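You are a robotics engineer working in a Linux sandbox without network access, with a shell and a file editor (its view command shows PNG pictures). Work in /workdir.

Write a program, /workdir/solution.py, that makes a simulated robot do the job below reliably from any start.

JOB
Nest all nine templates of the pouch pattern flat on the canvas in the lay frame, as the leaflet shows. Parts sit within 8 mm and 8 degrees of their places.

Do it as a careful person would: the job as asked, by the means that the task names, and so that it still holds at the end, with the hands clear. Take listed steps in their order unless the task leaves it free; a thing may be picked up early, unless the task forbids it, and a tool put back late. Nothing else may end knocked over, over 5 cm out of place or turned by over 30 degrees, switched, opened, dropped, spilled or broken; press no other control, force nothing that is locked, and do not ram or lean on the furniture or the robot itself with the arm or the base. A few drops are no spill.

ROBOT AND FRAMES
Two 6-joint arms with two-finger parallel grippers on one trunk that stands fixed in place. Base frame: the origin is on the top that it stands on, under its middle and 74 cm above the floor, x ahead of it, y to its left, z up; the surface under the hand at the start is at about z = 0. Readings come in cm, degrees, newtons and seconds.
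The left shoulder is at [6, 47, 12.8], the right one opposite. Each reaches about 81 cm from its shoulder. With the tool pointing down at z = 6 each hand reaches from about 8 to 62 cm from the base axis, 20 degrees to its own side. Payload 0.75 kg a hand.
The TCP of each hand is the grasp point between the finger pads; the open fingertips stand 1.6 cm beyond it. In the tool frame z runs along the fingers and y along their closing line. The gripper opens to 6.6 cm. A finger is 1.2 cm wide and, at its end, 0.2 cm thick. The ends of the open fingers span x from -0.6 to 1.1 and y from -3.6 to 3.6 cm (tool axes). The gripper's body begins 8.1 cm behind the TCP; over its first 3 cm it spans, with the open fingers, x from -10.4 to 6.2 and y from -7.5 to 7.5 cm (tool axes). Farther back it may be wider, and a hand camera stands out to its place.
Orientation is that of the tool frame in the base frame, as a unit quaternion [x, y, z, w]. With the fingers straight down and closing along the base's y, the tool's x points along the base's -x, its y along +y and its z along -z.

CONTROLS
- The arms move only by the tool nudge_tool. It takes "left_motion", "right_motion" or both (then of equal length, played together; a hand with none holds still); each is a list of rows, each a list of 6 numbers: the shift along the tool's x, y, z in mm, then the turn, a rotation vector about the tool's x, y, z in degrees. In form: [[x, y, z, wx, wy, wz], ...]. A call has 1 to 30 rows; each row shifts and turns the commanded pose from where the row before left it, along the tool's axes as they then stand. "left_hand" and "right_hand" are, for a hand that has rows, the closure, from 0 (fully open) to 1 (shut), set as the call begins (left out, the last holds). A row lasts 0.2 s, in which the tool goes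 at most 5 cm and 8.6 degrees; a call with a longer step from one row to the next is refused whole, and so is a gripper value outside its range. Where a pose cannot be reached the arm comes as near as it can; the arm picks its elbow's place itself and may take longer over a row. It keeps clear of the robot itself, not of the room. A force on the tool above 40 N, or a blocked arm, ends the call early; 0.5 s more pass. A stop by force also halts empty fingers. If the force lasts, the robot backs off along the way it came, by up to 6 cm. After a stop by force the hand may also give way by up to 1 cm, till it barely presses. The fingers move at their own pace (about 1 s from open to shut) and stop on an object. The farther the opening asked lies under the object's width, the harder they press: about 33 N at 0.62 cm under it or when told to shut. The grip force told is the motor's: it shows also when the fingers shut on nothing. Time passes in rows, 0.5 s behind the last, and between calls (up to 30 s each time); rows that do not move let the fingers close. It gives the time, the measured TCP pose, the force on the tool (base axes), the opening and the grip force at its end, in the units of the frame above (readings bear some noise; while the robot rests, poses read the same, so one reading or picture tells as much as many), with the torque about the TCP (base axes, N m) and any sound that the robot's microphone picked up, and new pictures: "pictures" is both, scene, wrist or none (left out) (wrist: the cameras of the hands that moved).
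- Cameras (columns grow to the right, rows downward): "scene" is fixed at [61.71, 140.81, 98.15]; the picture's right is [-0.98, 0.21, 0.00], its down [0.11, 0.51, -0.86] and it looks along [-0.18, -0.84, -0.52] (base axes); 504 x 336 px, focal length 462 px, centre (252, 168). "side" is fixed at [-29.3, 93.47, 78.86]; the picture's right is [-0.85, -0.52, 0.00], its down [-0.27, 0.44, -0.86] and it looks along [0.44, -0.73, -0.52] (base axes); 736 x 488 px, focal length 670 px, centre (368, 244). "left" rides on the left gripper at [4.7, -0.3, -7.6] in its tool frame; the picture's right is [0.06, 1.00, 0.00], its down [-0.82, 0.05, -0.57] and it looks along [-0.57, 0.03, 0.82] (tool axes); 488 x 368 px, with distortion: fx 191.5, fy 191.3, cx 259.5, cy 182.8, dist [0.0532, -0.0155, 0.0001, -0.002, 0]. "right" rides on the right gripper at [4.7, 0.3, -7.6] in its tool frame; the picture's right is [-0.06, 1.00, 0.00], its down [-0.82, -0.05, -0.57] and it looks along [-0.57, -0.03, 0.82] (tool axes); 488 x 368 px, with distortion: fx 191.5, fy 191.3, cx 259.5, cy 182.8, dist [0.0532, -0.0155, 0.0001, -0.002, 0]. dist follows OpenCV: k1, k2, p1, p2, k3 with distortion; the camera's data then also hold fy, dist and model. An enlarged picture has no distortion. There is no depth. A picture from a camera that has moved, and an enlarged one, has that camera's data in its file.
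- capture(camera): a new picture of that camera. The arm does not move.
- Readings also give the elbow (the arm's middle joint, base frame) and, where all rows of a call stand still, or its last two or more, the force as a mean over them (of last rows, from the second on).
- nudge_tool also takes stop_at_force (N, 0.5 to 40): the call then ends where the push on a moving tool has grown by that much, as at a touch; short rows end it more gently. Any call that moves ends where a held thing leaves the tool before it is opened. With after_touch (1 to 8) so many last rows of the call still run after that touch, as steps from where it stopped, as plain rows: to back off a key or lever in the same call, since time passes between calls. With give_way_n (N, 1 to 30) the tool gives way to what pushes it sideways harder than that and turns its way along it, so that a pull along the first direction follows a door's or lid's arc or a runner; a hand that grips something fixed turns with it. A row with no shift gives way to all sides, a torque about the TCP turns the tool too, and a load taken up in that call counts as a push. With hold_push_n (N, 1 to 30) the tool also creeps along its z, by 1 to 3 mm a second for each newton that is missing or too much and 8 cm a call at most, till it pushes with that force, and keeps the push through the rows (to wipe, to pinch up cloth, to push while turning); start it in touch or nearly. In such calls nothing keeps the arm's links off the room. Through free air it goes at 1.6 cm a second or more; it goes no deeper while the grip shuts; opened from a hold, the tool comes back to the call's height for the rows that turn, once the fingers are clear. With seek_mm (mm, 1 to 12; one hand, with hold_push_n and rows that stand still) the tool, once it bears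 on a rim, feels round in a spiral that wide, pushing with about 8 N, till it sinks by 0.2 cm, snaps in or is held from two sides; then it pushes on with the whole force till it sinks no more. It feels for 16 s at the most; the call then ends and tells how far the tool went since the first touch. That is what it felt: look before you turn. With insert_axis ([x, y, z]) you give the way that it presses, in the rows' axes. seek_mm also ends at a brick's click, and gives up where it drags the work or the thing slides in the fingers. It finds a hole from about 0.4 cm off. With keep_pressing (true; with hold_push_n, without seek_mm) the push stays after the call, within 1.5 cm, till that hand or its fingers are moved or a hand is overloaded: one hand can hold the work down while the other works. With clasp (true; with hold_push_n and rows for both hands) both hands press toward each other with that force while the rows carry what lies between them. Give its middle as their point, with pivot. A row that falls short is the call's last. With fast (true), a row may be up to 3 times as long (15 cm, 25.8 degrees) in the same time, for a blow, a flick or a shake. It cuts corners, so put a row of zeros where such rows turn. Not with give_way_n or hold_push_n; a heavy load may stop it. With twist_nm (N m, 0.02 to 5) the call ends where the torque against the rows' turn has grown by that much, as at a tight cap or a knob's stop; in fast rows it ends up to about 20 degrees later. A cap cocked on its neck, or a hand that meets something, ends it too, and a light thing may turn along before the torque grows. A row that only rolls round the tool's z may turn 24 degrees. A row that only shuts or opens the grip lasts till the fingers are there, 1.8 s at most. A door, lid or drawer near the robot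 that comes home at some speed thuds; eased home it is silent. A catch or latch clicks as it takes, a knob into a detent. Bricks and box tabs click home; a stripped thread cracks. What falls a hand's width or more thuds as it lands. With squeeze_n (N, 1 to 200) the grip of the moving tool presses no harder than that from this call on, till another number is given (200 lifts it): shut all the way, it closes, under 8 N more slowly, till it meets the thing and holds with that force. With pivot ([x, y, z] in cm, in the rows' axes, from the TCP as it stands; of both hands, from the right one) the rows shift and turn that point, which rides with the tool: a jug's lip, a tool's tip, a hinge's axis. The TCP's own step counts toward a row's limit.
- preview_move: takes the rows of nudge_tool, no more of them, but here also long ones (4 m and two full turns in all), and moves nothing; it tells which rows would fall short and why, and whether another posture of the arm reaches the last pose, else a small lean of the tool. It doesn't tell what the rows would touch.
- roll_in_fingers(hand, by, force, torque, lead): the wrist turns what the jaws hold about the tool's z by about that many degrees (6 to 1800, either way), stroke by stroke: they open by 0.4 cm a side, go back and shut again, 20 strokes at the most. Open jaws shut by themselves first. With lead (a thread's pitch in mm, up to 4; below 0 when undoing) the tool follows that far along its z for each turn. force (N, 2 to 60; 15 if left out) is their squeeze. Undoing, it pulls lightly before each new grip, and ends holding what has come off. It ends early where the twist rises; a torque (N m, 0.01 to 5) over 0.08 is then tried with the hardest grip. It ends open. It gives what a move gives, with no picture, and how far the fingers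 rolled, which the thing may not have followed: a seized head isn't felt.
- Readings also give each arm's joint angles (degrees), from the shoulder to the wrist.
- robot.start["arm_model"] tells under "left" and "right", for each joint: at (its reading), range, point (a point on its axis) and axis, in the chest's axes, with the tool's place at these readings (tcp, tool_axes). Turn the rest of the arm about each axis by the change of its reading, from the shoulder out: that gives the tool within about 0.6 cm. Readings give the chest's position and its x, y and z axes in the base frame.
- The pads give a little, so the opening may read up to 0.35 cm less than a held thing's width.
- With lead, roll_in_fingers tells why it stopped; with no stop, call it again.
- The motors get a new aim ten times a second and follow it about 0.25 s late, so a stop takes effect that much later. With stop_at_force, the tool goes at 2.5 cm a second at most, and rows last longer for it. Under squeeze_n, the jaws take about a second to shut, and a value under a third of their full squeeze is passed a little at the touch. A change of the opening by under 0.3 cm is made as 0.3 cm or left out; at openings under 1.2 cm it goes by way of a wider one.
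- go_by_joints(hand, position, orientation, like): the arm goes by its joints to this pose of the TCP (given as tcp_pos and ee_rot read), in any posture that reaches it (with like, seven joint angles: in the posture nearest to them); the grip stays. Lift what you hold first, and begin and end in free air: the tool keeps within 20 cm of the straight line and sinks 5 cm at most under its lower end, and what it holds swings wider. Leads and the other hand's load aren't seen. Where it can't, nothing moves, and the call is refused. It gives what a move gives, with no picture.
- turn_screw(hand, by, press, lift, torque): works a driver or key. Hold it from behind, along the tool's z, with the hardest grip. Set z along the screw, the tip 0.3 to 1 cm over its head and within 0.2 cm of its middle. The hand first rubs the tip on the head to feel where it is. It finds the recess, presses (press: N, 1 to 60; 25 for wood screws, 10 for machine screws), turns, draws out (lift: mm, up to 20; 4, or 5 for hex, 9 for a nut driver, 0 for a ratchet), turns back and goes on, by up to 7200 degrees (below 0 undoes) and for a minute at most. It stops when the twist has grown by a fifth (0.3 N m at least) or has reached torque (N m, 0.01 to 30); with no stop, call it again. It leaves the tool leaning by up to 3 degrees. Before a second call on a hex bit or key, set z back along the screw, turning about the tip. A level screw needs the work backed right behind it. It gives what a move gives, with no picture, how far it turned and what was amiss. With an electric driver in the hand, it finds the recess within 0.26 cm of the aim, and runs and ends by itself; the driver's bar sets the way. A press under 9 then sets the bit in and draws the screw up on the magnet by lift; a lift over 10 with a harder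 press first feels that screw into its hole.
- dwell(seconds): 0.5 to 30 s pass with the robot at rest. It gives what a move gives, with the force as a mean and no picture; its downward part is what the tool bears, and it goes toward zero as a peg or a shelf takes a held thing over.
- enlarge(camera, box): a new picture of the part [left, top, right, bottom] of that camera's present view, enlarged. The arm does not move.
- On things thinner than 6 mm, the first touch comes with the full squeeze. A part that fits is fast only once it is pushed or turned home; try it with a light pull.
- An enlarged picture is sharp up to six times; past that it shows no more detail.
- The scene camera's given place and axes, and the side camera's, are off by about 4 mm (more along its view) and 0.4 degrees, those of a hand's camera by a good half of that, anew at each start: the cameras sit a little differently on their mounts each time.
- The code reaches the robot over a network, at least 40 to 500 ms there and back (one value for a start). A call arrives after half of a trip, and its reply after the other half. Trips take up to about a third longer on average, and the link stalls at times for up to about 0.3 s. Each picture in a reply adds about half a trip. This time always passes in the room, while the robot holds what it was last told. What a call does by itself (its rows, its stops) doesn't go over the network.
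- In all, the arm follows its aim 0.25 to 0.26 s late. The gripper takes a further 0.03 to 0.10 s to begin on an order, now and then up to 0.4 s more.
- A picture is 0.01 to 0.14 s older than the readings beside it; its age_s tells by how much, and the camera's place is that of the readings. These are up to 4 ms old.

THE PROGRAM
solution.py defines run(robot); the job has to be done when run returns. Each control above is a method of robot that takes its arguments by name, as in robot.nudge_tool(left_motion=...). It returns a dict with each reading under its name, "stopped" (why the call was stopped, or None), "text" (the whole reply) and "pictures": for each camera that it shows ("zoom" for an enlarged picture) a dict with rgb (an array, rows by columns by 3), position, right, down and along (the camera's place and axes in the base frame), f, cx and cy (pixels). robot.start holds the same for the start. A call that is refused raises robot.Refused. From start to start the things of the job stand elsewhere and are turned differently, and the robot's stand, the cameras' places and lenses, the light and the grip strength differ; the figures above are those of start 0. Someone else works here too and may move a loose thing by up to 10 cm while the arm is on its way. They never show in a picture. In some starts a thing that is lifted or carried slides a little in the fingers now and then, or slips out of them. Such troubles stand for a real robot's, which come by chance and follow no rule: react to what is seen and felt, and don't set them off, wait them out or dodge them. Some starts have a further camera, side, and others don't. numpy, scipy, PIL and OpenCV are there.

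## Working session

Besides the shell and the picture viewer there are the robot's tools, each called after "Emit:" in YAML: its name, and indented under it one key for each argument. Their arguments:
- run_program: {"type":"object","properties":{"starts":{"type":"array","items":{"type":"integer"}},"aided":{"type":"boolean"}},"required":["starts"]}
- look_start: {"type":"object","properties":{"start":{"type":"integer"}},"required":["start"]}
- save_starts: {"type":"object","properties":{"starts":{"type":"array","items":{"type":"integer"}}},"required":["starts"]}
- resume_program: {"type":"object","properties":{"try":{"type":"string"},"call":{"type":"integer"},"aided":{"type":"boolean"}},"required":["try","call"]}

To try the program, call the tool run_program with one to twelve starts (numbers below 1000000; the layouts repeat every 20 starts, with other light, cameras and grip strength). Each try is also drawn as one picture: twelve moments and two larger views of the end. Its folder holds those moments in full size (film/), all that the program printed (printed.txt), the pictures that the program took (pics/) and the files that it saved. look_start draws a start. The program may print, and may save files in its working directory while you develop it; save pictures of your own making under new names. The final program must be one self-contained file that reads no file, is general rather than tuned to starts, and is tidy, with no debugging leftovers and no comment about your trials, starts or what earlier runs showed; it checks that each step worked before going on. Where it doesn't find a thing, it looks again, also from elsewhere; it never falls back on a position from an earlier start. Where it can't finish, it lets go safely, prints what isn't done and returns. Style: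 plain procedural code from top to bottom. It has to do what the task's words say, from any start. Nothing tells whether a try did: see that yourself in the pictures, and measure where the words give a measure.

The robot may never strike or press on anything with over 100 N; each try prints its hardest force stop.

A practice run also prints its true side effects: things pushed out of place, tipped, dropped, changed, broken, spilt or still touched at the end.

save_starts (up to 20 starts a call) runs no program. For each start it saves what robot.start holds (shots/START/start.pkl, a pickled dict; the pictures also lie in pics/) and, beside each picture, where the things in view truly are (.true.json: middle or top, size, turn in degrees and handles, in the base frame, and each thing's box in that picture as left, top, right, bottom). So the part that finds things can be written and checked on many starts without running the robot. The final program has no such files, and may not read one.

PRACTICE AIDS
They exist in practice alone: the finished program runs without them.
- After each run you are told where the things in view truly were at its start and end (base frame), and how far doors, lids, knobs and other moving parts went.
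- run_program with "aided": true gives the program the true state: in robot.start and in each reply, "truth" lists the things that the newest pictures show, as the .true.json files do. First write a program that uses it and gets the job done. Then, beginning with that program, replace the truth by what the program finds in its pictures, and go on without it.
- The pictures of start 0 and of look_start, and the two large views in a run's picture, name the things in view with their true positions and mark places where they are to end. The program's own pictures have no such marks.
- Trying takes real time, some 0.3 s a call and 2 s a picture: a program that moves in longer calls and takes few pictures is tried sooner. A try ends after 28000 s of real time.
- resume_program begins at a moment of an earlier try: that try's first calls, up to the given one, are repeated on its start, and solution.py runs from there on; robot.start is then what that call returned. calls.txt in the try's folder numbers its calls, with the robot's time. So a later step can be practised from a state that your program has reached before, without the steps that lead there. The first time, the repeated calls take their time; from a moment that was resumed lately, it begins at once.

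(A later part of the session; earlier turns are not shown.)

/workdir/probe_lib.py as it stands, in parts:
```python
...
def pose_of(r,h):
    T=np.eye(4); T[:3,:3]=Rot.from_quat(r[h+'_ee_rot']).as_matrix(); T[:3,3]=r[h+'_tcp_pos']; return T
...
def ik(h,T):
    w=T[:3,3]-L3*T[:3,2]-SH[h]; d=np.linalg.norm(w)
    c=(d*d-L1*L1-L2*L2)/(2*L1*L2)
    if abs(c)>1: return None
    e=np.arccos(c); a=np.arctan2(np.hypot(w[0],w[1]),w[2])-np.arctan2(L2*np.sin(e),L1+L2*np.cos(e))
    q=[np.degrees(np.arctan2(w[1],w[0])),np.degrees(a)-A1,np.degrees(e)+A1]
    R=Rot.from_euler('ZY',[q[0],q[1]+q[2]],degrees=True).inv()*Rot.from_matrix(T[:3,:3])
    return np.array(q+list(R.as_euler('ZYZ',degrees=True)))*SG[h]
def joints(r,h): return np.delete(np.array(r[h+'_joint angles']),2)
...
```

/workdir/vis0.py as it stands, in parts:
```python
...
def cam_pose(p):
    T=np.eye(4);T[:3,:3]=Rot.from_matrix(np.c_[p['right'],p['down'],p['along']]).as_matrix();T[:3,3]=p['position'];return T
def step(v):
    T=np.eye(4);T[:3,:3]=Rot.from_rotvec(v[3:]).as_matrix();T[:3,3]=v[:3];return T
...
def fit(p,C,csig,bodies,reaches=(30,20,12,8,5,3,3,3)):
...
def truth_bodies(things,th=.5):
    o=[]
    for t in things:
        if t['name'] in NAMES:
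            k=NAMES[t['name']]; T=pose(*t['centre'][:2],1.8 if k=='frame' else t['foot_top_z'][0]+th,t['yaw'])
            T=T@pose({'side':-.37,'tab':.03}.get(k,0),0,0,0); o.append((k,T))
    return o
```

View /workdir/tmp/m.png

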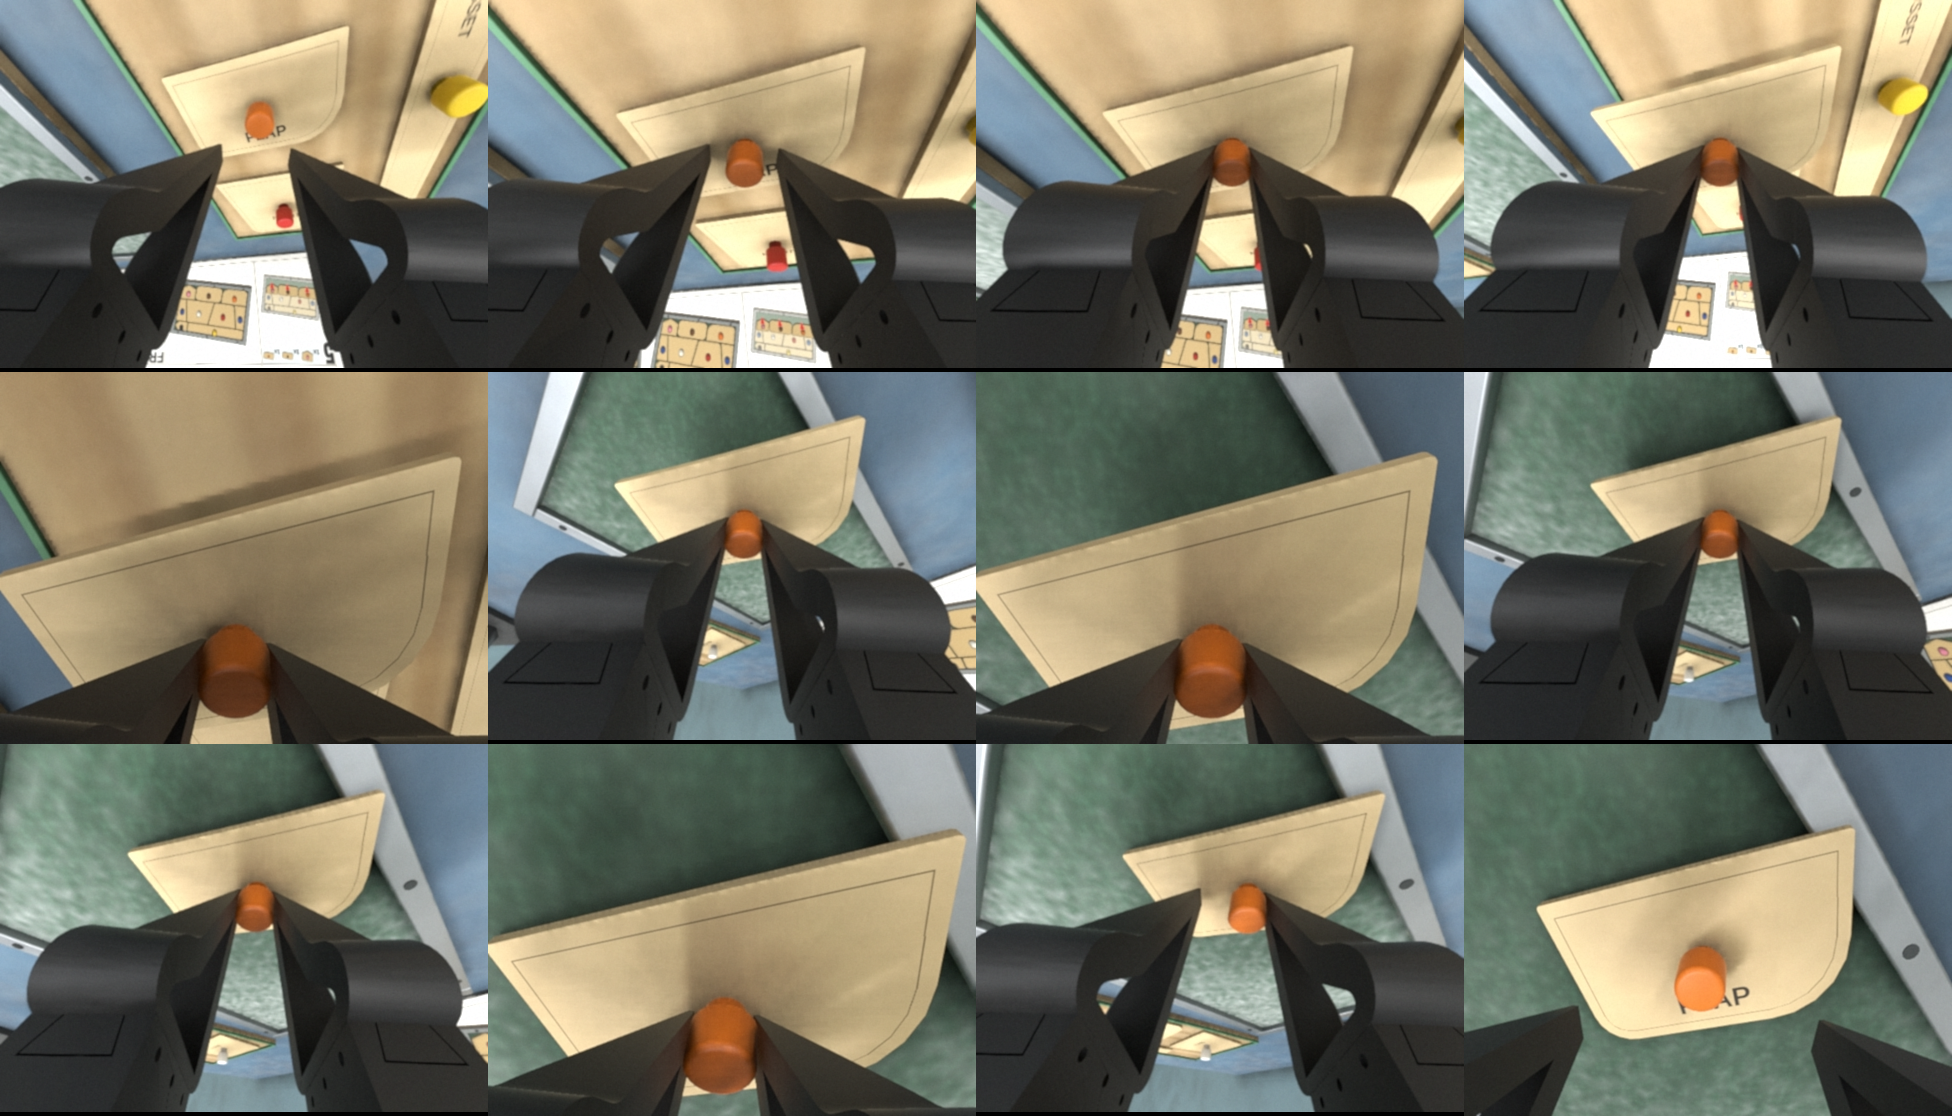

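```bash
cd /workdir; cat > t4.py <<'E'
from vis0 import *
import pickle,json
from probe_lib import pose_of,joints,ik
np.set_printoptions(precision=2,suppress=True,linewidth=200)
L=pickle.load(open('runs/006_start0/log.pkl','rb'))
tb=[b for b in truth_bodies(json.load(open('shots/0/pics/000_scene.true.json'))['things'],.4) if b[0]=='frame']
d=np.radians
last={};E=np.eye(4);first=True;n=0
M=np.array([[ 0.06,-0.8168,-0.5738,4.7133],[0.9982,0.0491,0.0345,-0.2837],[0,-0.5748,0.8183,-7.595],[0,0,0,1]]);M[:3,:3]=Rot.from_matrix(M[:3,:3]).as_matrix()
for e in L:
    if e[0]=='go':
        last=e[3];h=e[1];n+=1
        if 25<n<50: print('   cmd',ik(h,e[2]),'read',ik(h,pose_of(last,h)),joints(last,h),last['left_contact_force'],last['left_ft_torque'])
    if e[0]=='pic' and e[1].startswith(('st','dn')) and e[1]!='dn_z':
        p=e[2]; C=cam_pose(p); T=C@np.linalg.inv(M)
        if first: E=step(np.r_[.3,.3,-.15,d([-.5,.4,4.2])])
        C2,Ts,dbg,sd=fit(p,T@E@M,np.r_[.3,.3,.3,d([1,1,1])],[(k,T,np.zeros(6)) for k,T in tb],(8,5,3,3,3))
        E2=np.linalg.inv(T)@C2@np.linalg.inv(M)
        if first: E=E2; first=False
        print(e[1],'err',E2[:3,3]*10,Rot.from_matrix(E2[:3,:3]).as_rotvec(degrees=True),'pic-vs-reply',(T[:3,3]-pose_of(last,h)[:3,3])*10,ik(h,T))
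E
python3 t4.py
```

```text
st0_f err [ 3.19  3.63 -1.27] [-0.23  0.5   4.12] pic-vs-reply [-0.18  0.18  0.08] [61.58 23.17 91.69 -1.74 54.94 11.19]
   cmd [61.48 21.68 92.84 -1.33 54.7  11.73] read [61.34 21.73 92.95 -0.87 54.78 11.11] [61.3 21.9 92.8 -0.9 54.8 11.1] [-1.1, 2.1, -0.6] [-0.07, -0.01, -0.03]
   cmd [61.53 21.63 92.76 -1.26 54.8  11.62] read [61.46 21.79 92.68 -1.03 55.22 11.31] [61.5 21.9 92.5 -1.  55.3 11.3] [-0.9, 1.2, -0.6] [0.05, 0.04, 0.02]
st1_f err [ 4.35  3.53 -1.13] [-0.13  0.74  4.01] pic-vs-reply [ 0.41 -0.55  0.27] [61.44 21.82 92.59 -1.   55.16 11.32]
   cmd [61.18 22.18 92.4  -1.28 54.64 11.37] read [61.05 22.25 92.21 -0.84 54.74 10.65] [61.  22.3 92.2 -0.8 54.6 10.5] [1.5, -2.5, 0.3] [0.05, 0.07, -0.04]
   cmd [61.22 22.2  92.46 -1.24 54.61 11.22] read [61.27 22.29 92.36 -1.26 54.93 11.14] [61.2 22.3 92.3 -1.2 54.8 11. ] [1.1, -0.8, -0.6] [0.08, 0.04, 0.07]
   cmd [61.18 22.27 92.48 -1.3  54.65 11.43] read [61.15 22.26 92.75 -0.88 54.77 10.83] [61.1 22.4 92.7 -0.8 54.7 10.7] [-0.5, 1.6, -0.6] [0.05, 0.06, -0.01]
   cmd [61.18 22.35 92.38 -1.29 54.64 11.41] read [61.14 22.49 92.41 -0.92 55.04 10.99] [61.1 22.6 92.3 -1.  55.1 11. ] [-0.3, 0.8, -1.1] [0.05, 0.08, 0.03]
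   cmd [61.16 22.3  92.37 -1.33 54.65 11.56] read [61.19 22.29 92.46 -1.49 54.38 11.38] [61.1 22.4 92.3 -1.3 54.5 11.3] [0.5, -0.9, -1.0] [-0.08, 0.0, 0.0]
st2_f err [ 3.33  3.41 -1.07] [-0.09  0.48  4.05] pic-vs-reply [0.03 0.18 0.19] [61.12 22.3  92.39 -1.32 54.53 11.31]
   cmd [60.93 22.66 92.51 -1.25 54.38 11.16] read [60.98 22.72 92.49 -1.02 54.38 10.84] [60.9 22.9 92.3 -0.9 54.4 10.7] [1.1, -3.4, -0.2] [0.06, 0.05, 0.02]
st3_f err [ 3.29  3.35 -1.07] [-0.13  0.44  4.06] pic-vs-reply [ 0.23  0.2  -0.21] [60.88 22.75 92.48 -0.83 54.4  10.69]
   cmd [61.25 22.98 91.13 -1.38 55.42 11.34] read [61.18 23.03 91.28 -1.14 55.75 11.08] [61.2 23.2 91.1 -1.1 55.9 11. ] [-1.7, 3.7, -1.4] [-0.09, -0.02, 0.01]
   cmd [61.27 22.99 91.08 -1.26 55.42 11.58] read [61.18 23.05 90.96 -0.91 55.77 11.22] [61.2 23.2 90.8 -0.9 55.8 11.1] [0.3, 1.0, -1.4] [-0.01, 0.07, -0.01]
   cmd [61.34 23.01 91.12 -1.26 55.28 11.45] read [61.17 23.08 90.93 -1.18 55.81 10.98] [61.2 23.2 90.8 -1.1 55.8 10.9] [-1.0, 3.5, -1.1] [-0.09, -0.01, -0.05]
   cmd [61.41 22.97 91.22 -1.26 55.14 11.47] read [61.6  23.07 91.18 -0.82 55.29 11.2 ] [61.6 23.2 91.1 -0.8 55.3 11.1] [0.5, -0.5, -0.9] [0.06, 0.06, 0.05]
   cmd [61.31 22.9  91.2  -1.2  55.18 11.68] read [61.28 23.09 91.04 -1.02 55.55 11.38] [61.3 23.2 91.  -1.  55.5 11.3] [-1.5, 2.5, -1.1] [-0.02, -0.04, 0.0]
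st4_f err [ 3.13  3.5  -1.04] [-0.11  0.5   4.07] pic-vs-reply [-0.21  0.5  -0.04] [61.25 23.   91.22 -0.94 55.46 11.35]
   cmd [61.45 21.82 93.09 -1.39 54.32 11.87] read [61.51 22.14 93.03 -1.29 54.08 11.61] [61.5 22.3 92.9 -1.2 54.2 11.5] [1.4, -2.4, 0.0] [-0.02, -0.03, 0.04]
   cmd [61.42 21.78 93.07 -1.32 54.47 11.63] read [61.47 21.83 93.03 -0.95 54.35 11.29] [61.4 22.  92.9 -0.8 54.5 11.1] [1.0, -0.2, 0.2] [0.07, 0.07, 0.01]
   cmd [61.35 21.84 93.   -1.33 54.53 11.73] read [61.34 22.36 92.52 -1.14 54.87 11.41] [61.4 22.5 92.4 -1.2 54.9 11.4] [0.9, -3.5, -0.6] [-0.02, -0.06, -0.08]
   cmd [61.37 21.73 93.13 -1.32 54.47 11.58] read [61.67 21.9  93.02 -1.03 54.6  11.27] [61.7 22.1 92.9 -1.1 54.7 11.3] [-0.8, -0.4, -1.1] [0.01, 0.02, 0.06]
   cmd [61.29 21.76 93.17 -1.38 54.49 11.67] read [61.18 21.93 93.12 -1.15 54.87 11.36] [61.3 22.1 93.  -1.3 54.9 11.4] [0.7, -0.1, -1.6] [-0.05, -0.02, 0.0]
st5_f err [ 3.1   3.6  -0.89] [-0.16  0.53  4.07] pic-vs-reply [-0.33 -0.02  0.24] [61.23 21.89 93.12 -1.19 54.91 11.47]
   cmd [61.43 22.54 92.62 -1.32 54.25 11.77] read [61.46 22.64 92.84 -1.09 54.38 11.51] [61.4 22.7 92.8 -1.1 54.3 11.4] [0.5, 0.1, -1.2] [-0.05, 0.01, -0.05]
   cmd [61.42 22.56 92.51 -1.28 54.26 11.63] read [61.41 22.67 92.67 -0.67 54.39 11.35] [61.4 22.8 92.6 -0.7 54.4 11.3] [-0.8, -0.1, -0.2] [-0.04, 0.0, 0.04]
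   cmd [61.44 22.58 92.45 -1.37 54.28 11.72] read [61.48 22.63 92.29 -1.67 54.45 11.56] [61.5 22.8 92.2 -1.8 54.5 11.6] [0.2, -1.9, 1.1] [0.07, 0.04, -0.09]
   cmd [61.44 22.62 92.5  -1.16 54.33 11.6 ] read [61.5  22.78 92.9  -0.91 54.35 11.2 ] [61.5 22.9 92.7 -0.9 54.5 11.1] [-1.2, 2.7, -1.7] [-0.08, -0.01, -0.05]
   cmd [61.46 22.61 92.37 -1.12 54.24 11.58] read [61.5  22.71 92.42 -1.09 54.3  11.24] [61.5 22.9 92.3 -1.1 54.4 11.2] [1.0, -1.2, -0.9] [0.08, 0.07, -0.03]
st6_f err [ 3.35  3.61 -1.19] [-0.16  0.55  4.09] pic-vs-reply [0.   0.03 0.15] [61.48 22.73 92.35 -1.02 54.41 11.29]
   cmd [61.46 22.   92.59 -1.18 54.65 11.62] read [61.5  21.84 92.81 -0.63 54.76 11.42] [61.5 21.9 92.7 -0.7 54.7 11.3] [-0.8, -0.6, -1.0] [-0.07, -0.01, 0.01]
st7_f err [ 3.08  3.04 -1.31] [-0.04  0.45  4.11] pic-vs-reply [ 0.37  0.23 -0.15] [61.47 22.13 92.67 -1.12 54.81 11.56]
st8_f err [ 3.33  3.5  -1.09] [-0.14  0.54  4.05] pic-vs-reply [0.24 0.13 0.22] [61.14 22.43 91.63 -0.59 55.39 10.92]
st9_f err [ 3.47  3.83 -1.26] [-0.25  0.58  4.12] pic-vs-reply [-0.09 -0.28  0.29] [60.83 22.71 91.59 -0.58 55.48 10.47]
st10_f err [ 3.38  3.93 -1.04] [-0.22  0.45  4.12] pic-vs-reply [-0.06  0.1   0.13] [61.2  22.85 92.03 -0.84 54.8  11.15]
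st11_f err [ 3.17  3.63 -1.16] [-0.19  0.51  4.08] pic-vs-reply [-0.08  0.06  0.2 ] [61.15 22.64 92.16 -0.74 55.1  10.86]
st12_f err [ 3.29  3.63 -1.02] [-0.11  0.53  4.07] pic-vs-reply [-0.09 -0.01  0.08] [61.15 21.91 92.56 -0.74 55.05 10.68]
st13_f err [ 3.76  3.42 -0.97] [-0.12  0.66  4.05] pic-vs-reply [0.1  0.18 0.18] [61.24 22.39 92.49 -1.04 54.39 10.93]
st14_f err [ 3.27  3.37 -1.03] [-0.17  0.56  4.12] pic-vs-reply [-0.1   0.16  0.43] [61.3  22.73 91.97 -0.87 54.78 11.19]
st15_f err [ 3.5   3.83 -0.99] [-0.08  0.49  4.08] pic-vs-reply [ 0.03 -0.11  0.15] [61.36 22.94 91.5  -0.93 55.24 10.93]
st16_f err [ 3.13  3.6  -1.28] [-0.19  0.53  4.06] pic-vs-reply [-0.37  0.01  0.2 ] [61.51 21.84 92.86 -0.56 54.95 10.98]
st17_f err [ 3.26  3.45 -1.28] [-0.17  0.52  4.08] pic-vs-reply [ 0.16  0.15 -0.1 ] [61.33 22.23 93.25 -1.07 54.26 11.39]
st18_f err [ 3.21  3.61 -1.15] [-0.09  0.54  4.06] pic-vs-reply [-0.19  0.22 -0.09] [61.53 22.58 91.89 -0.85 55.04 11.37]
st19_f err [ 2.86  3.42 -1.3 ] [-0.24  0.52  4.11] pic-vs-reply [-0.13  0.26  0.15] [61.17 23.02 91.82 -0.8  54.72 10.93]
st20_f err [ 3.13  3.53 -1.12] [-0.13  0.53  4.07] pic-vs-reply [ 0.17  0.19 -0.02] [61.48 22.99 91.72 -0.83 54.73 11.19]
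st21_f err [ 3.43  3.58 -0.95] [-0.12  0.47  4.03] pic-vs-reply [-0.19  0.11  0.21] [61.27 22.52 91.9  -0.81 55.46 11.24]
st22_f err [ 3.22  3.41 -0.98] [-0.16  0.41  4.06] pic-vs-reply [-0.12  0.23  0.15] [61.36 22.04 93.08 -0.9  54.55 11.05]
st23_f err [ 3.27  3.52 -1.26] [-0.15  0.59  4.08] pic-vs-reply [-0.08 -0.03 -0.07] [61.59 22.03 92.43 -1.   55.15 11.08]
dn0.6 err [ 2.74  3.91 -0.8 ] [-0.12  0.38  4.06] pic-vs-reply [0.15 0.29 0.14] [61.07 24.08 93.52 -0.79 51.47 11.08]
dn0.3 err [ 2.96  4.12 -1.17] [-0.1   0.41  4.1 ] pic-vs-reply [-0.24 -0.14  0.07] [61.24 24.21 93.82 -0.88 51.22 11.1 ]
dn0 err [ 2.61  4.21 -1.05] [-0.05  0.34  4.06] pic-vs-reply [-0.26  0.12  0.13] [61.3  24.31 93.8  -0.82 51.17 11.05]
dn-0.2 err [ 2.85  3.54 -1.27] [-0.11  0.41  4.09] pic-vs-reply [-0.14  0.54  0.07] [61.31 24.26 94.05 -0.77 50.63 11.01]
dn-0.4 err [ 2.74  3.7  -1.5 ] [-0.1   0.45  4.05] pic-vs-reply [0.07 0.37 0.05] [61.38 24.16 94.32 -0.97 50.13 11.16]
```

```bash
cd /workdir; ls -la; cat probe_lib.py
```

```text
total 92
drwxr-xr-x  7 agent agent  4096 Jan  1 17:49 .
drwxr-xr-x 22 root  root   4096 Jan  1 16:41 ..
-rw-r--r--  1 agent agent  3178 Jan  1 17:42 exp1.py
-rw-r--r--  1 agent agent  2384 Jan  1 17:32 leafgeo.py
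-rw-r--r--  1 agent agent   372 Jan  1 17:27 mont.py
drwxr-xr-x  2 agent agent  4096 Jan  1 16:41 pics
-rw-r--r--  1 agent agent  4090 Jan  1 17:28 probe_lib.py
drwxr-xr-x  6 agent agent  4096 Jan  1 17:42 runs
drwxr-xr-x 22 agent agent  4096 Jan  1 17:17 shots
-rw-r--r--  1 agent agent 12825 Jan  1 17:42 solution.py
drwxr-xr-x  3 agent agent  4096 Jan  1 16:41 start0
-rw-r--r--  1 agent agent   594 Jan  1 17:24 summ.py
-rw-r--r--  1 agent agent   826 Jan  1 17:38 t1.py
-rw-r--r--  1 agent agent  1403 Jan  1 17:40 t2.py
-rw-r--r--  1 agent agent  1761 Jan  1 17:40 t3.py
-rw-r--r--  1 agent agent  1232 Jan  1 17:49 t4.py
drwxr-xr-x  2 agent agent  4096 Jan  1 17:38 tmp
-rw-r--r--  1 agent agent  5557 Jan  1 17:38 vis0.py
import numpy as np, cv2, pickle
from scipy.spatial.transform import Rotation as Rot
LOG=[]
def pose_of(r,h):
    T=np.eye(4); T[:3,:3]=Rot.from_quat(r[h+'_ee_rot']).as_matrix(); T[:3,3]=r[h+'_tcp_pos']; return T
def tool(p,yaw=0,pitch=0):
    T=np.eye(4); T[:3,3]=p
    T[:3,:3]=(Rot.from_euler('z',yaw,degrees=True)*Rot.from_euler('y',180-pitch,degrees=True)).as_matrix(); return T
def rows_between(A,B,step=4.0,turn=7.5):
    rv=Rot.from_matrix(A[:3,:3].T@B[:3,:3]).as_rotvec()
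    n=int(max(1,np.ceil(np.linalg.norm(B[:3,3]-A[:3,3])/step),np.ceil(np.degrees(np.linalg.norm(rv))/turn)))
    rows=[];R=A[:3,:3]
    for i in range(n):
        rows.append([float(v) for v in list(R.T@(B[:3,3]-A[:3,3])*10/n)+list(np.degrees(rv)/n)])
        R=R@Rot.from_rotvec(rv/n).as_matrix()
    return rows
CMD={}
def go(robot,h,B,hand=None,still=2,step=4.0,**kw):
    rows=rows_between(CMD[h],B,step)+[[0]*6]*still
    for i in range(0,len(rows),30):
        a={h+'_motion':rows[i:i+30]}
        if hand is not None: a[h+'_hand']=hand
        r=robot.nudge_tool(**a,**kw)
    CMD[h]=B.copy()
    M=pose_of(r,h)
    print(h,'t',r['t'],'cmd',np.round(B[:3,3],2),'err',np.round(M[:3,3]-B[:3,3],2),np.round(Rot.from_matrix(M[:3,:3]@B[:3,:3].T).as_rotvec(degrees=True),1),'F',r[h+'_contact_force'],'q',r[h+'_joint angles'],r['stopped'])
    LOG.append(('go',h,B.copy(),{k:v for k,v in r.items() if k!='pictures'}))
    return r
def shot(robot,name,cam,box=None):
    r=robot.capture(camera=cam) if box is None else robot.enlarge(camera=cam,box=box)
    p=r['pictures'][cam if box is None else 'zoom']
    LOG.append(('pic',name,p,r.get('truth')))
    cv2.imwrite(f'z_{name}.png',p['rgb'][:,:,::-1])
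    return p
def proj(p,X):
    d=np.asarray(X,float)-p['position']; z=d@p['along']
    return np.array([p['cx']+p['f']*(d@p['right'])/z,p['cy']+p['f']*(d@p['down'])/z])
def save():
    pickle.dump(LOG,open('log.pkl','wb'))
L1=np.hypot(30,6); A1=np.degrees(np.arctan2(6,30)); L2=30.0; L3=20.0
SH={'left':np.array([6,47,12.8]),'right':np.array([6,-47,12.8])}
SG={'left':np.array([-1,1,1,-1,1,-1.]),'right':np.ones(6)}
def fk(h,q):
    q=np.asarray(q,float)*SG[h]
    Rz=Rot.from_euler('z',q[0],degrees=True)
    p=SH[h]+(Rz*Rot.from_euler('y',q[1]+A1,degrees=True)).apply([0,0,L1])
    R=Rz*Rot.from_euler('y',q[1]+q[2],degrees=True)
    p=p+R.apply([0,0,L2])
    R=R*Rot.from_euler('ZYZ',q[3:],degrees=True)
    T=np.eye(4);T[:3,:3]=R.as_matrix();T[:3,3]=p+R.apply([0,0,L3]);return T
def ik(h,T):
    w=T[:3,3]-L3*T[:3,2]-SH[h]; d=np.linalg.norm(w)
    c=(d*d-L1*L1-L2*L2)/(2*L1*L2)
    if abs(c)>1: return None
    e=np.arccos(c); a=np.arctan2(np.hypot(w[0],w[1]),w[2])-np.arctan2(L2*np.sin(e),L1+L2*np.cos(e))
    q=[np.degrees(np.arctan2(w[1],w[0])),np.degrees(a)-A1,np.degrees(e)+A1]
    R=Rot.from_euler('ZY',[q[0],q[1]+q[2]],degrees=True).inv()*Rot.from_matrix(T[:3,:3])
    return np.array(q+list(R.as_euler('ZYZ',degrees=True)))*SG[h]
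def joints(r,h): return np.delete(np.array(r[h+'_joint angles']),2)
def goj(robot,h,B,hand=None,still=2,**kw):
    qa,qb=ik(h,CMD[h]),ik(h,B)
    assert qb is not None,('unreachable',B)
    n=1
    while True:
        P=[CMD[h]]+[fk(h,qa+(qb-qa)*k/n) for k in range(1,n)]+[B]
        rows=[rows_between(a,b) for a,b in zip(P,P[1:])]
        if all(len(r)==1 for r in rows): break
        n+=1
    rows=[r[0] for r in rows]+[[0]*6]*still
    for i in range(0,len(rows),30):
        a={h+'_motion':rows[i:i+30]}
        if hand is not None: a[h+'_hand']=hand
        r=robot.nudge_tool(**a,**kw)
    CMD[h]=B.copy()
    M=pose_of(r,h)
    print(h,'t',r['t'],'cmd',np.round(B[:3,3],2),'err',np.round(M[:3,3]-B[:3,3],2),'dq',np.round(joints(r,h)-qb,1),'F',r[h+'_contact_force'],'q',np.round(qb),r['stopped'],r[h+'_opening'])
    LOG.append(('go',h,B.copy(),{k:v for k,v in r.items() if k!='pictures'}))
    return r
def zoom_at(robot,name,cam,p,X,half):
    c=proj(p,X); d=(np.asarray(X)-p['position'])@p['along']; w=max(41,half*p['f']/d)
    return shot(robot,name,cam,[float(max(0,c[0]-w)),float(max(0,c[1]-w*.76)),float(min(488,c[0]+w)),float(min(368,c[1]+w*.76))])
```

```bash
cd /workdir; cat vis0.py; cat exp1.py; cat mont.py
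```

```text
import numpy as np, cv2
from scipy.spatial.transform import Rotation as Rot
OUT={
 'gusset':[(-12,-1.8,.8),(12,-1.8,.8),(12,1.8,.8),(-12,1.8,.8)],
 'tab':[(-2.8,-1.8,.15),(1.2,-1.8,.15),(2.8,0,.15),(1.2,1.8,.15),(-2.8,1.8,.15)],
 'side':[(-2,-4.7,.15),(2.8,-4.7,.15),(1.2,4.7,.15),(-2,4.7,.15)],
 'face':[(-4.3,-4.7,1.4),(4.3,-4.7,1.4),(5.9,4.7,.15),(-5.9,4.7,.15)],
 'body':[(-6.3,-4.7,.15),(6.3,-4.7,.15),(4.7,4.7,.15),(-4.7,4.7,.15)],
 'flap':[(-5.4,-3.2,1.6),(5.4,-3.2,3.2),(5.4,3.2,.15),(-5.4,3.2,.15)],
 'sole':[(-5.9,-3.2,1.6),(5.9,-3.2,1.6),(5.9,3.2,1.6),(-5.9,3.2,1.6)],
 'pocket':[(-3.4,-1.4,.15),(0,-3.2,.15),(3.4,-1.4,.15),(3.4,3.2,.15),(-3.4,3.2,.15)]}
def polygon(corners):
    pts=[]
    for i,(x,y,r) in enumerate(corners):
        c=np.array([x,y]); a=c-corners[i-1][:2]; b=np.array(corners[(i+1)%len(corners)][:2])-c
        a=a/np.linalg.norm(a); b=b/np.linalg.norm(b); turn=np.arccos(a@b)
        m=c-a*r*np.tan(turn/2)+r*np.array([-a[1],a[0]]); s=np.arctan2(-a[0],a[1])
        pts+=[m+r*np.array([np.cos(t),np.sin(t)]) for t in np.linspace(s,s+turn,5)]
    return np.array(pts)
def samples(poly,step):
    P,N=[],[]
    for a,b in zip(poly,np.roll(poly,-1,0)):
        l=np.linalg.norm(b-a)
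        if l<.25: continue
        n=max(1,int(round(l/step)))
        for k in range(n):
            P.append([*(a+(b-a)*(k+.5)/n),0]); N.append([(b-a)[1]/l,-(b-a)[0]/l,0])
    return np.array(P),np.array(N)
SHAPE={k:samples(polygon(v),.3) for k,v in OUT.items()}
rect=lambda x,y:np.array([[-x,-y],[x,-y],[x,y],[-x,y]])
def frame_shape(b=.07):
    o=samples(rect(16.5-b,11.5-b),.5); i=samples(rect(15.1+b,10.1+b),.5)
    return np.vstack([o[0],i[0]]),np.vstack([o[1],-i[1]])
SHAPE['frame']=frame_shape()
def pose(x,y,z,yaw):
    T=np.eye(4);T[:3,:3]=Rot.from_euler('z',yaw,degrees=True).as_matrix();T[:3,3]=x,y,z;return T
def cam_pose(p):
    T=np.eye(4);T[:3,:3]=Rot.from_matrix(np.c_[p['right'],p['down'],p['along']]).as_matrix();T[:3,3]=p['position'];return T
def step(v):
    T=np.eye(4);T[:3,:3]=Rot.from_rotvec(v[3:]).as_matrix();T[:3,3]=v[:3];return T
def project(p,X):
    z=np.maximum(X[...,2:3],1e-3); u=X[...,:2]/z
    if 'dist' in p:
        k1,k2,p1,p2,_=p['dist']; r=np.minimum((u*u).sum(-1,keepdims=True),3.5); x,y=u[...,:1],u[...,1:]
        u=u*(1+k1*r+k2*r*r)+np.concatenate([2*p1*x*y+p2*(r+2*x*x),p1*(r+2*y*y)+2*p2*x*y],-1)
    return u*[p['f'],p.get('fy',p['f'])]+[p['cx']-.5,p['cy']-.5]
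def ap(T,X): return X@T[:3,:3].T+T[:3,3]
def fit(p,C,csig,bodies,reaches=(30,20,12,8,5,3,3,3)):
    g=cv2.GaussianBlur(p['rgb'][...,0].astype(np.float32),(0,0),.8)
    dark=cv2.dilate(cv2.morphologyEx((p['rgb'].max(2)<62).astype(np.uint8),cv2.MORPH_OPEN,np.ones((5,5))),np.ones((7,7)))
    H,W=g.shape; x=np.zeros(6*(1+len(bodies))); sig=np.concatenate([csig]+[b[2] for b in bodies])+1e-6
    for reach in reaches:
        Cc=C@step(x[:6]); A=[];R=[];dbg=[]
        for i,(k,T,_) in enumerate(bodies):
            P,N=SHAPE[k]; M=np.linalg.inv(Cc)@T@step(x[6*i+6:6*i+12])
            X=ap(M,P); u=project(p,X); t=project(p,ap(M,P+.01*np.cross([0,0,1],N)))-u
            n=np.c_[t[:,1],-t[:,0]]; n/=np.linalg.norm(n,axis=1,keepdims=True)+1e-9
            n*=np.sign(((project(p,ap(M,P+.01*N))-u)*n).sum(1))[:,None]
            ok=(X[:,2]>1)&(u[:,0]>4)&(u[:,0]<W-5)&(u[:,1]>4)&(u[:,1]<H-5)
            if not ok.any(): continue
            X,u,n,Pk=X[ok],u[ok],n[ok],P[ok]
            s=np.arange(-reach-1,reach+2); q=(u[:,None]+s[None,:,None]*n[:,None]).astype(np.float32)
            v=cv2.remap(g,q[...,0],q[...,1],cv2.INTER_LINEAR,borderMode=cv2.BORDER_REPLICATE)
            d=(v[:,:-2]-v[:,2:])/2; d[cv2.remap(dark,q[...,0],q[...,1],cv2.INTER_NEAREST)[:,1:-1]>0]=0
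            pk=(d[:,1:-1]>=d[:,:-2])&(d[:,1:-1]>d[:,2:])
            sc=np.where(pk,d[:,1:-1],0)*np.exp(-.5*(s[2:-2]/reach)**2); j=sc.argmax(1)+1; r=np.arange(len(j))
            a,b,c=d[r,j-1],d[r,j],d[r,j+1]; off=s[j+1]+.5*(a-c)/np.minimum(a-2*b+c,-1e-6); good=sc.max(1)>3
            G=np.stack([((project(p,X+1e-3*e)-u)*n).sum(1)/1e-3 for e in np.eye(3)],1)
            J=np.zeros((len(u),len(x))); J[:,:3]=-G; J[:,3:6]=-np.cross(X,G); Gb=G@M[:3,:3]
            J[:,6*i+6:6*i+9]=Gb; J[:,6*i+9:6*i+12]=np.cross(Pk,Gb)
            A.append(J[good]);R.append(off[good]);dbg.append((k,u,n,off,good))
        A=np.vstack(A);R=np.concatenate(R);dx=np.zeros(len(x))
        for sc in (reach/2,reach/4,max(.7,reach/6)):
            w=1/(1+((R-A@dx)/sc)**2)**2/sc**2/4
            Hs=A.T@(A*w[:,None])+np.diag(sig**-2.)
            dx=np.linalg.solve(Hs,A.T@(w*R)-x/sig**2)
        x+=dx
    return C@step(x[:6]),[T@step(x[6*i+6:6*i+12]) for i,(k,T,_) in enumerate(bodies)],dbg,np.sqrt(np.diag(np.linalg.inv(Hs)))
def draw(p,dbg,S=2):
    im=cv2.resize(p['rgb'][:,:,::-1],None,fx=S,fy=S,interpolation=cv2.INTER_CUBIC)
    for k,u,n,off,good in dbg:
        for a,o,g in zip(u,off,good):
            cv2.circle(im,tuple(np.int32((a+.5)*S*8)),8,(0,200,0) if g and abs(o)<1 else (0,0,255) if g else (255,0,255),-1,cv2.LINE_AA,3)
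    return im
NAMES={'lay frame':'frame','gusset template':'gusset','tab template':'tab','side template':'side','face panel template':'face','body panel template':'body','flap template':'flap','sole panel template':'sole','pocket template':'pocket'}
def truth_bodies(things,th=.5):
    o=[]
    for t in things:
        if t['name'] in NAMES:
            k=NAMES[t['name']]; T=pose(*t['centre'][:2],1.8 if k=='frame' else t['foot_top_z'][0]+th,t['yaw'])
            T=T@pose({'side':-.37,'tab':.03}.get(k,0),0,0,0); o.append((k,T))
    return o
LAG={h:np.array([[.3,.8,.4,.3,.25,.4],[.3,.5,.6,.3,.25,.4]]) for h in SH}
NOW={}
def send(robot,h,poses,hand=None,**kw):
    rows=[]
    for B in poses:
        rows+=rows_between(CMD[h],B); CMD[h]=B
    a={h+'_motion':rows}
    if hand is not None: a[h+'_hand']=hand
    r=robot.nudge_tool(**a,**kw); NOW[h]=pose_of(r,h)
    LOG.append(('go',h,CMD[h].copy(),{k:v for k,v in r.items() if k!='pictures'}))
    return r
def settle(robot,h,goal,tries=5,tol=.05):
    qg=ik(h,goal); out=[]
    for k in range(tries):
        q=ik(h,NOW[h]); e=qg-q
        d=NOW[h][:3,3]-goal[:3,3]; out.append(np.round(np.linalg.norm(d)*10,1))
        if np.linalg.norm(d)<tol and abs(e[5])<.4: break
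        mid=(LAG[h][1]-LAG[h][0])/2
        act=abs(e)>np.array([.04,.05,.06,.12,.12,.25]); up=(e>0).astype(int); sg=np.sign(e)
        push=np.where(act,qg+sg*LAG[h][up,range(6)],q+mid); rest=np.where(act,qg,q)+mid
        send(robot,h,[fk(h,push)]*3+[fk(h,rest)])
        q2=ik(h,NOW[h]); short=(qg-q2)*sg
        for j in np.where(act)[0]:
            LAG[h][up[j],j]=np.clip(LAG[h][up[j],j]+(.6*short[j] if (q2[j]-q[j])*sg[j]>.04 else .1+.6*min(short[j],.3)),0,2)
    else: out.append(np.round(np.linalg.norm(NOW[h][:3,3]-goal[:3,3])*10,1))
    return out
def run(robot):
    s=robot.start; d=np.radians
    for h in ('left','right'): CMD[h]=pose_of(s,h)
    tb=truth_bodies(s['truth']['things'] if isinstance(s['truth'],dict) else s['truth'],.4)
    h='left'
    def look(name):
        p=shot(robot,name,h); C=cam_pose(p)
        return p,C
    r=goj(robot,h,tool([36,27,14],0,-10)); NOW[h]=pose_of(r,h)
    p,C=look('hov')
    C2,Ts,dbg,sd=fit(p,C,np.r_[1,1,1,d([4,4,4])],[(k,T,np.r_[.04,.04,0,0,0,d(.4)]) for k,T in tb])
    E=np.linalg.inv(NOW[h])@C2@np.linalg.inv(C)@NOW[h]
    rd=lambda T:T@np.linalg.inv(E)
    P=[T for k,T in tb if k=='flap'][0]; F=[T for k,T in tb if k=='frame'][0]
    G=tool([0,0,1.5],-87-20,10); G[:3,3]-=G[:3,:3]@[.2,0,.5]
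    up=lambda T,z:pose(0,0,z,0)@T
    r=goj(robot,h,rd(up(P@G,4)),hand=.45); NOW[h]=pose_of(r,h); print(settle(robot,h,rd(up(P@G,4))))
    look('pre')
    print(settle(robot,h,rd(up(P@G,2)))); print(settle(robot,h,rd(up(P@G,0))))
    look('at')
    r=send(robot,h,[CMD[h]]*6,hand=1); print(r['text'])
    look('shut')
    r=goj(robot,h,rd(up(P@G,6))); look('lift'); shot(robot,'lift_z',h,[130,0,390,200])
    Q=F@pose(9.5,6.7,-.3,0)@pose(0,0,0,90); Q=F@pose(-5,5,-.3,60)
    r=goj(robot,h,rd(up(Q@G,6))); NOW[h]=pose_of(r,h); look('over'); shot(robot,'over_z',h,[130,0,390,200])
    r=goj(robot,h,rd(up(Q@G,2.5))); NOW[h]=pose_of(r,h)
    rng=np.random.default_rng(0)
    for i in range(24):
        goal=rd(up(Q@G,2.5)); goal[:3,3]+=rng.uniform(-.3,.3,3)
        o=settle(robot,h,goal); print(i,o,np.round(LAG[h],2).tolist())
        shot(robot,f'st{i}_f',h)
    r=goj(robot,h,rd(up(Q@G,1))); NOW[h]=pose_of(r,h)
    for z in (.6,.3,0,-.2,-.4):
        print(z,settle(robot,h,rd(up(Q@G,z)),2)); look(f'dn{z}')
    shot(robot,'dn_z',h,[130,0,390,200])
    r=send(robot,h,[CMD[h]]*4,hand=.5); look('rel')
    r=goj(robot,h,rd(up(Q@G,6))); r=send(robot,h,[CMD[h]]*3,hand=0); look('after'); shot(robot,'after_z',h,[130,0,390,200])
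    save()
import sys,cv2,numpy as np
out,cols=sys.argv[1],int(sys.argv[2]); ims=[cv2.imread(f) for f in sys.argv[3:]]
H=max(i.shape[0] for i in ims);W=max(i.shape[1] for i in ims)
ims=[cv2.copyMakeBorder(i,0,H-i.shape[0],0,W-i.shape[1],0) for i in ims]
while len(ims)%cols: ims.append(ims[0]*0)
cv2.imwrite(out,np.vstack([np.hstack(ims[r:r+cols]) for r in range(0,len(ims),cols)]))
```

```bash
cd /workdir; python mont.py tmp/m.png 4 runs/006_start0/z_{hov,pre,at,shut,lift,lift_z,over,over_z,dn0,dn_z,rel,after}.png; python mont.py tmp/s.png 4 shots/{0,1,2,3,4,5,6,7,8,9,10,11}/pics/000_scene.png; ls shots/0/pics runs/006_start0 | head -80
```

```text
runs/006_start0:
calls.txt
film
film.png
log.pkl
pics
printed.txt
solution.py
z_after.png
z_after_z.png
z_at.png
z_dn-0.2.png
z_dn-0.4.png
z_dn0.3.png
z_dn0.6.png
z_dn0.png
z_dn_z.png
z_hov.png
z_lift.png
z_lift_z.png
z_over.png
z_over_z.png
z_pre.png
z_rel.png
z_shut.png
z_st0_f.png
z_st10_f.png
z_st11_f.png
z_st12_f.png
z_st13_f.png
z_st14_f.png
z_st15_f.png
z_st16_f.png
z_st17_f.png
z_st18_f.png
z_st19_f.png
z_st1_f.png
z_st20_f.png
z_st21_f.png
z_st22_f.png
z_st23_f.png
z_st2_f.png
z_st3_f.png
z_st4_f.png
z_st5_f.png
z_st6_f.png
z_st7_f.png
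z_st8_f.png
z_st9_f.png

shots/0/pics:
000_left.json
000_left.png
000_left.true.json
000_right.json
000_right.png
000_right.true.json
000_scene.json
000_scene.png
000_scene.true.json
000_side.json
000_side.png
000_side.true.json
```

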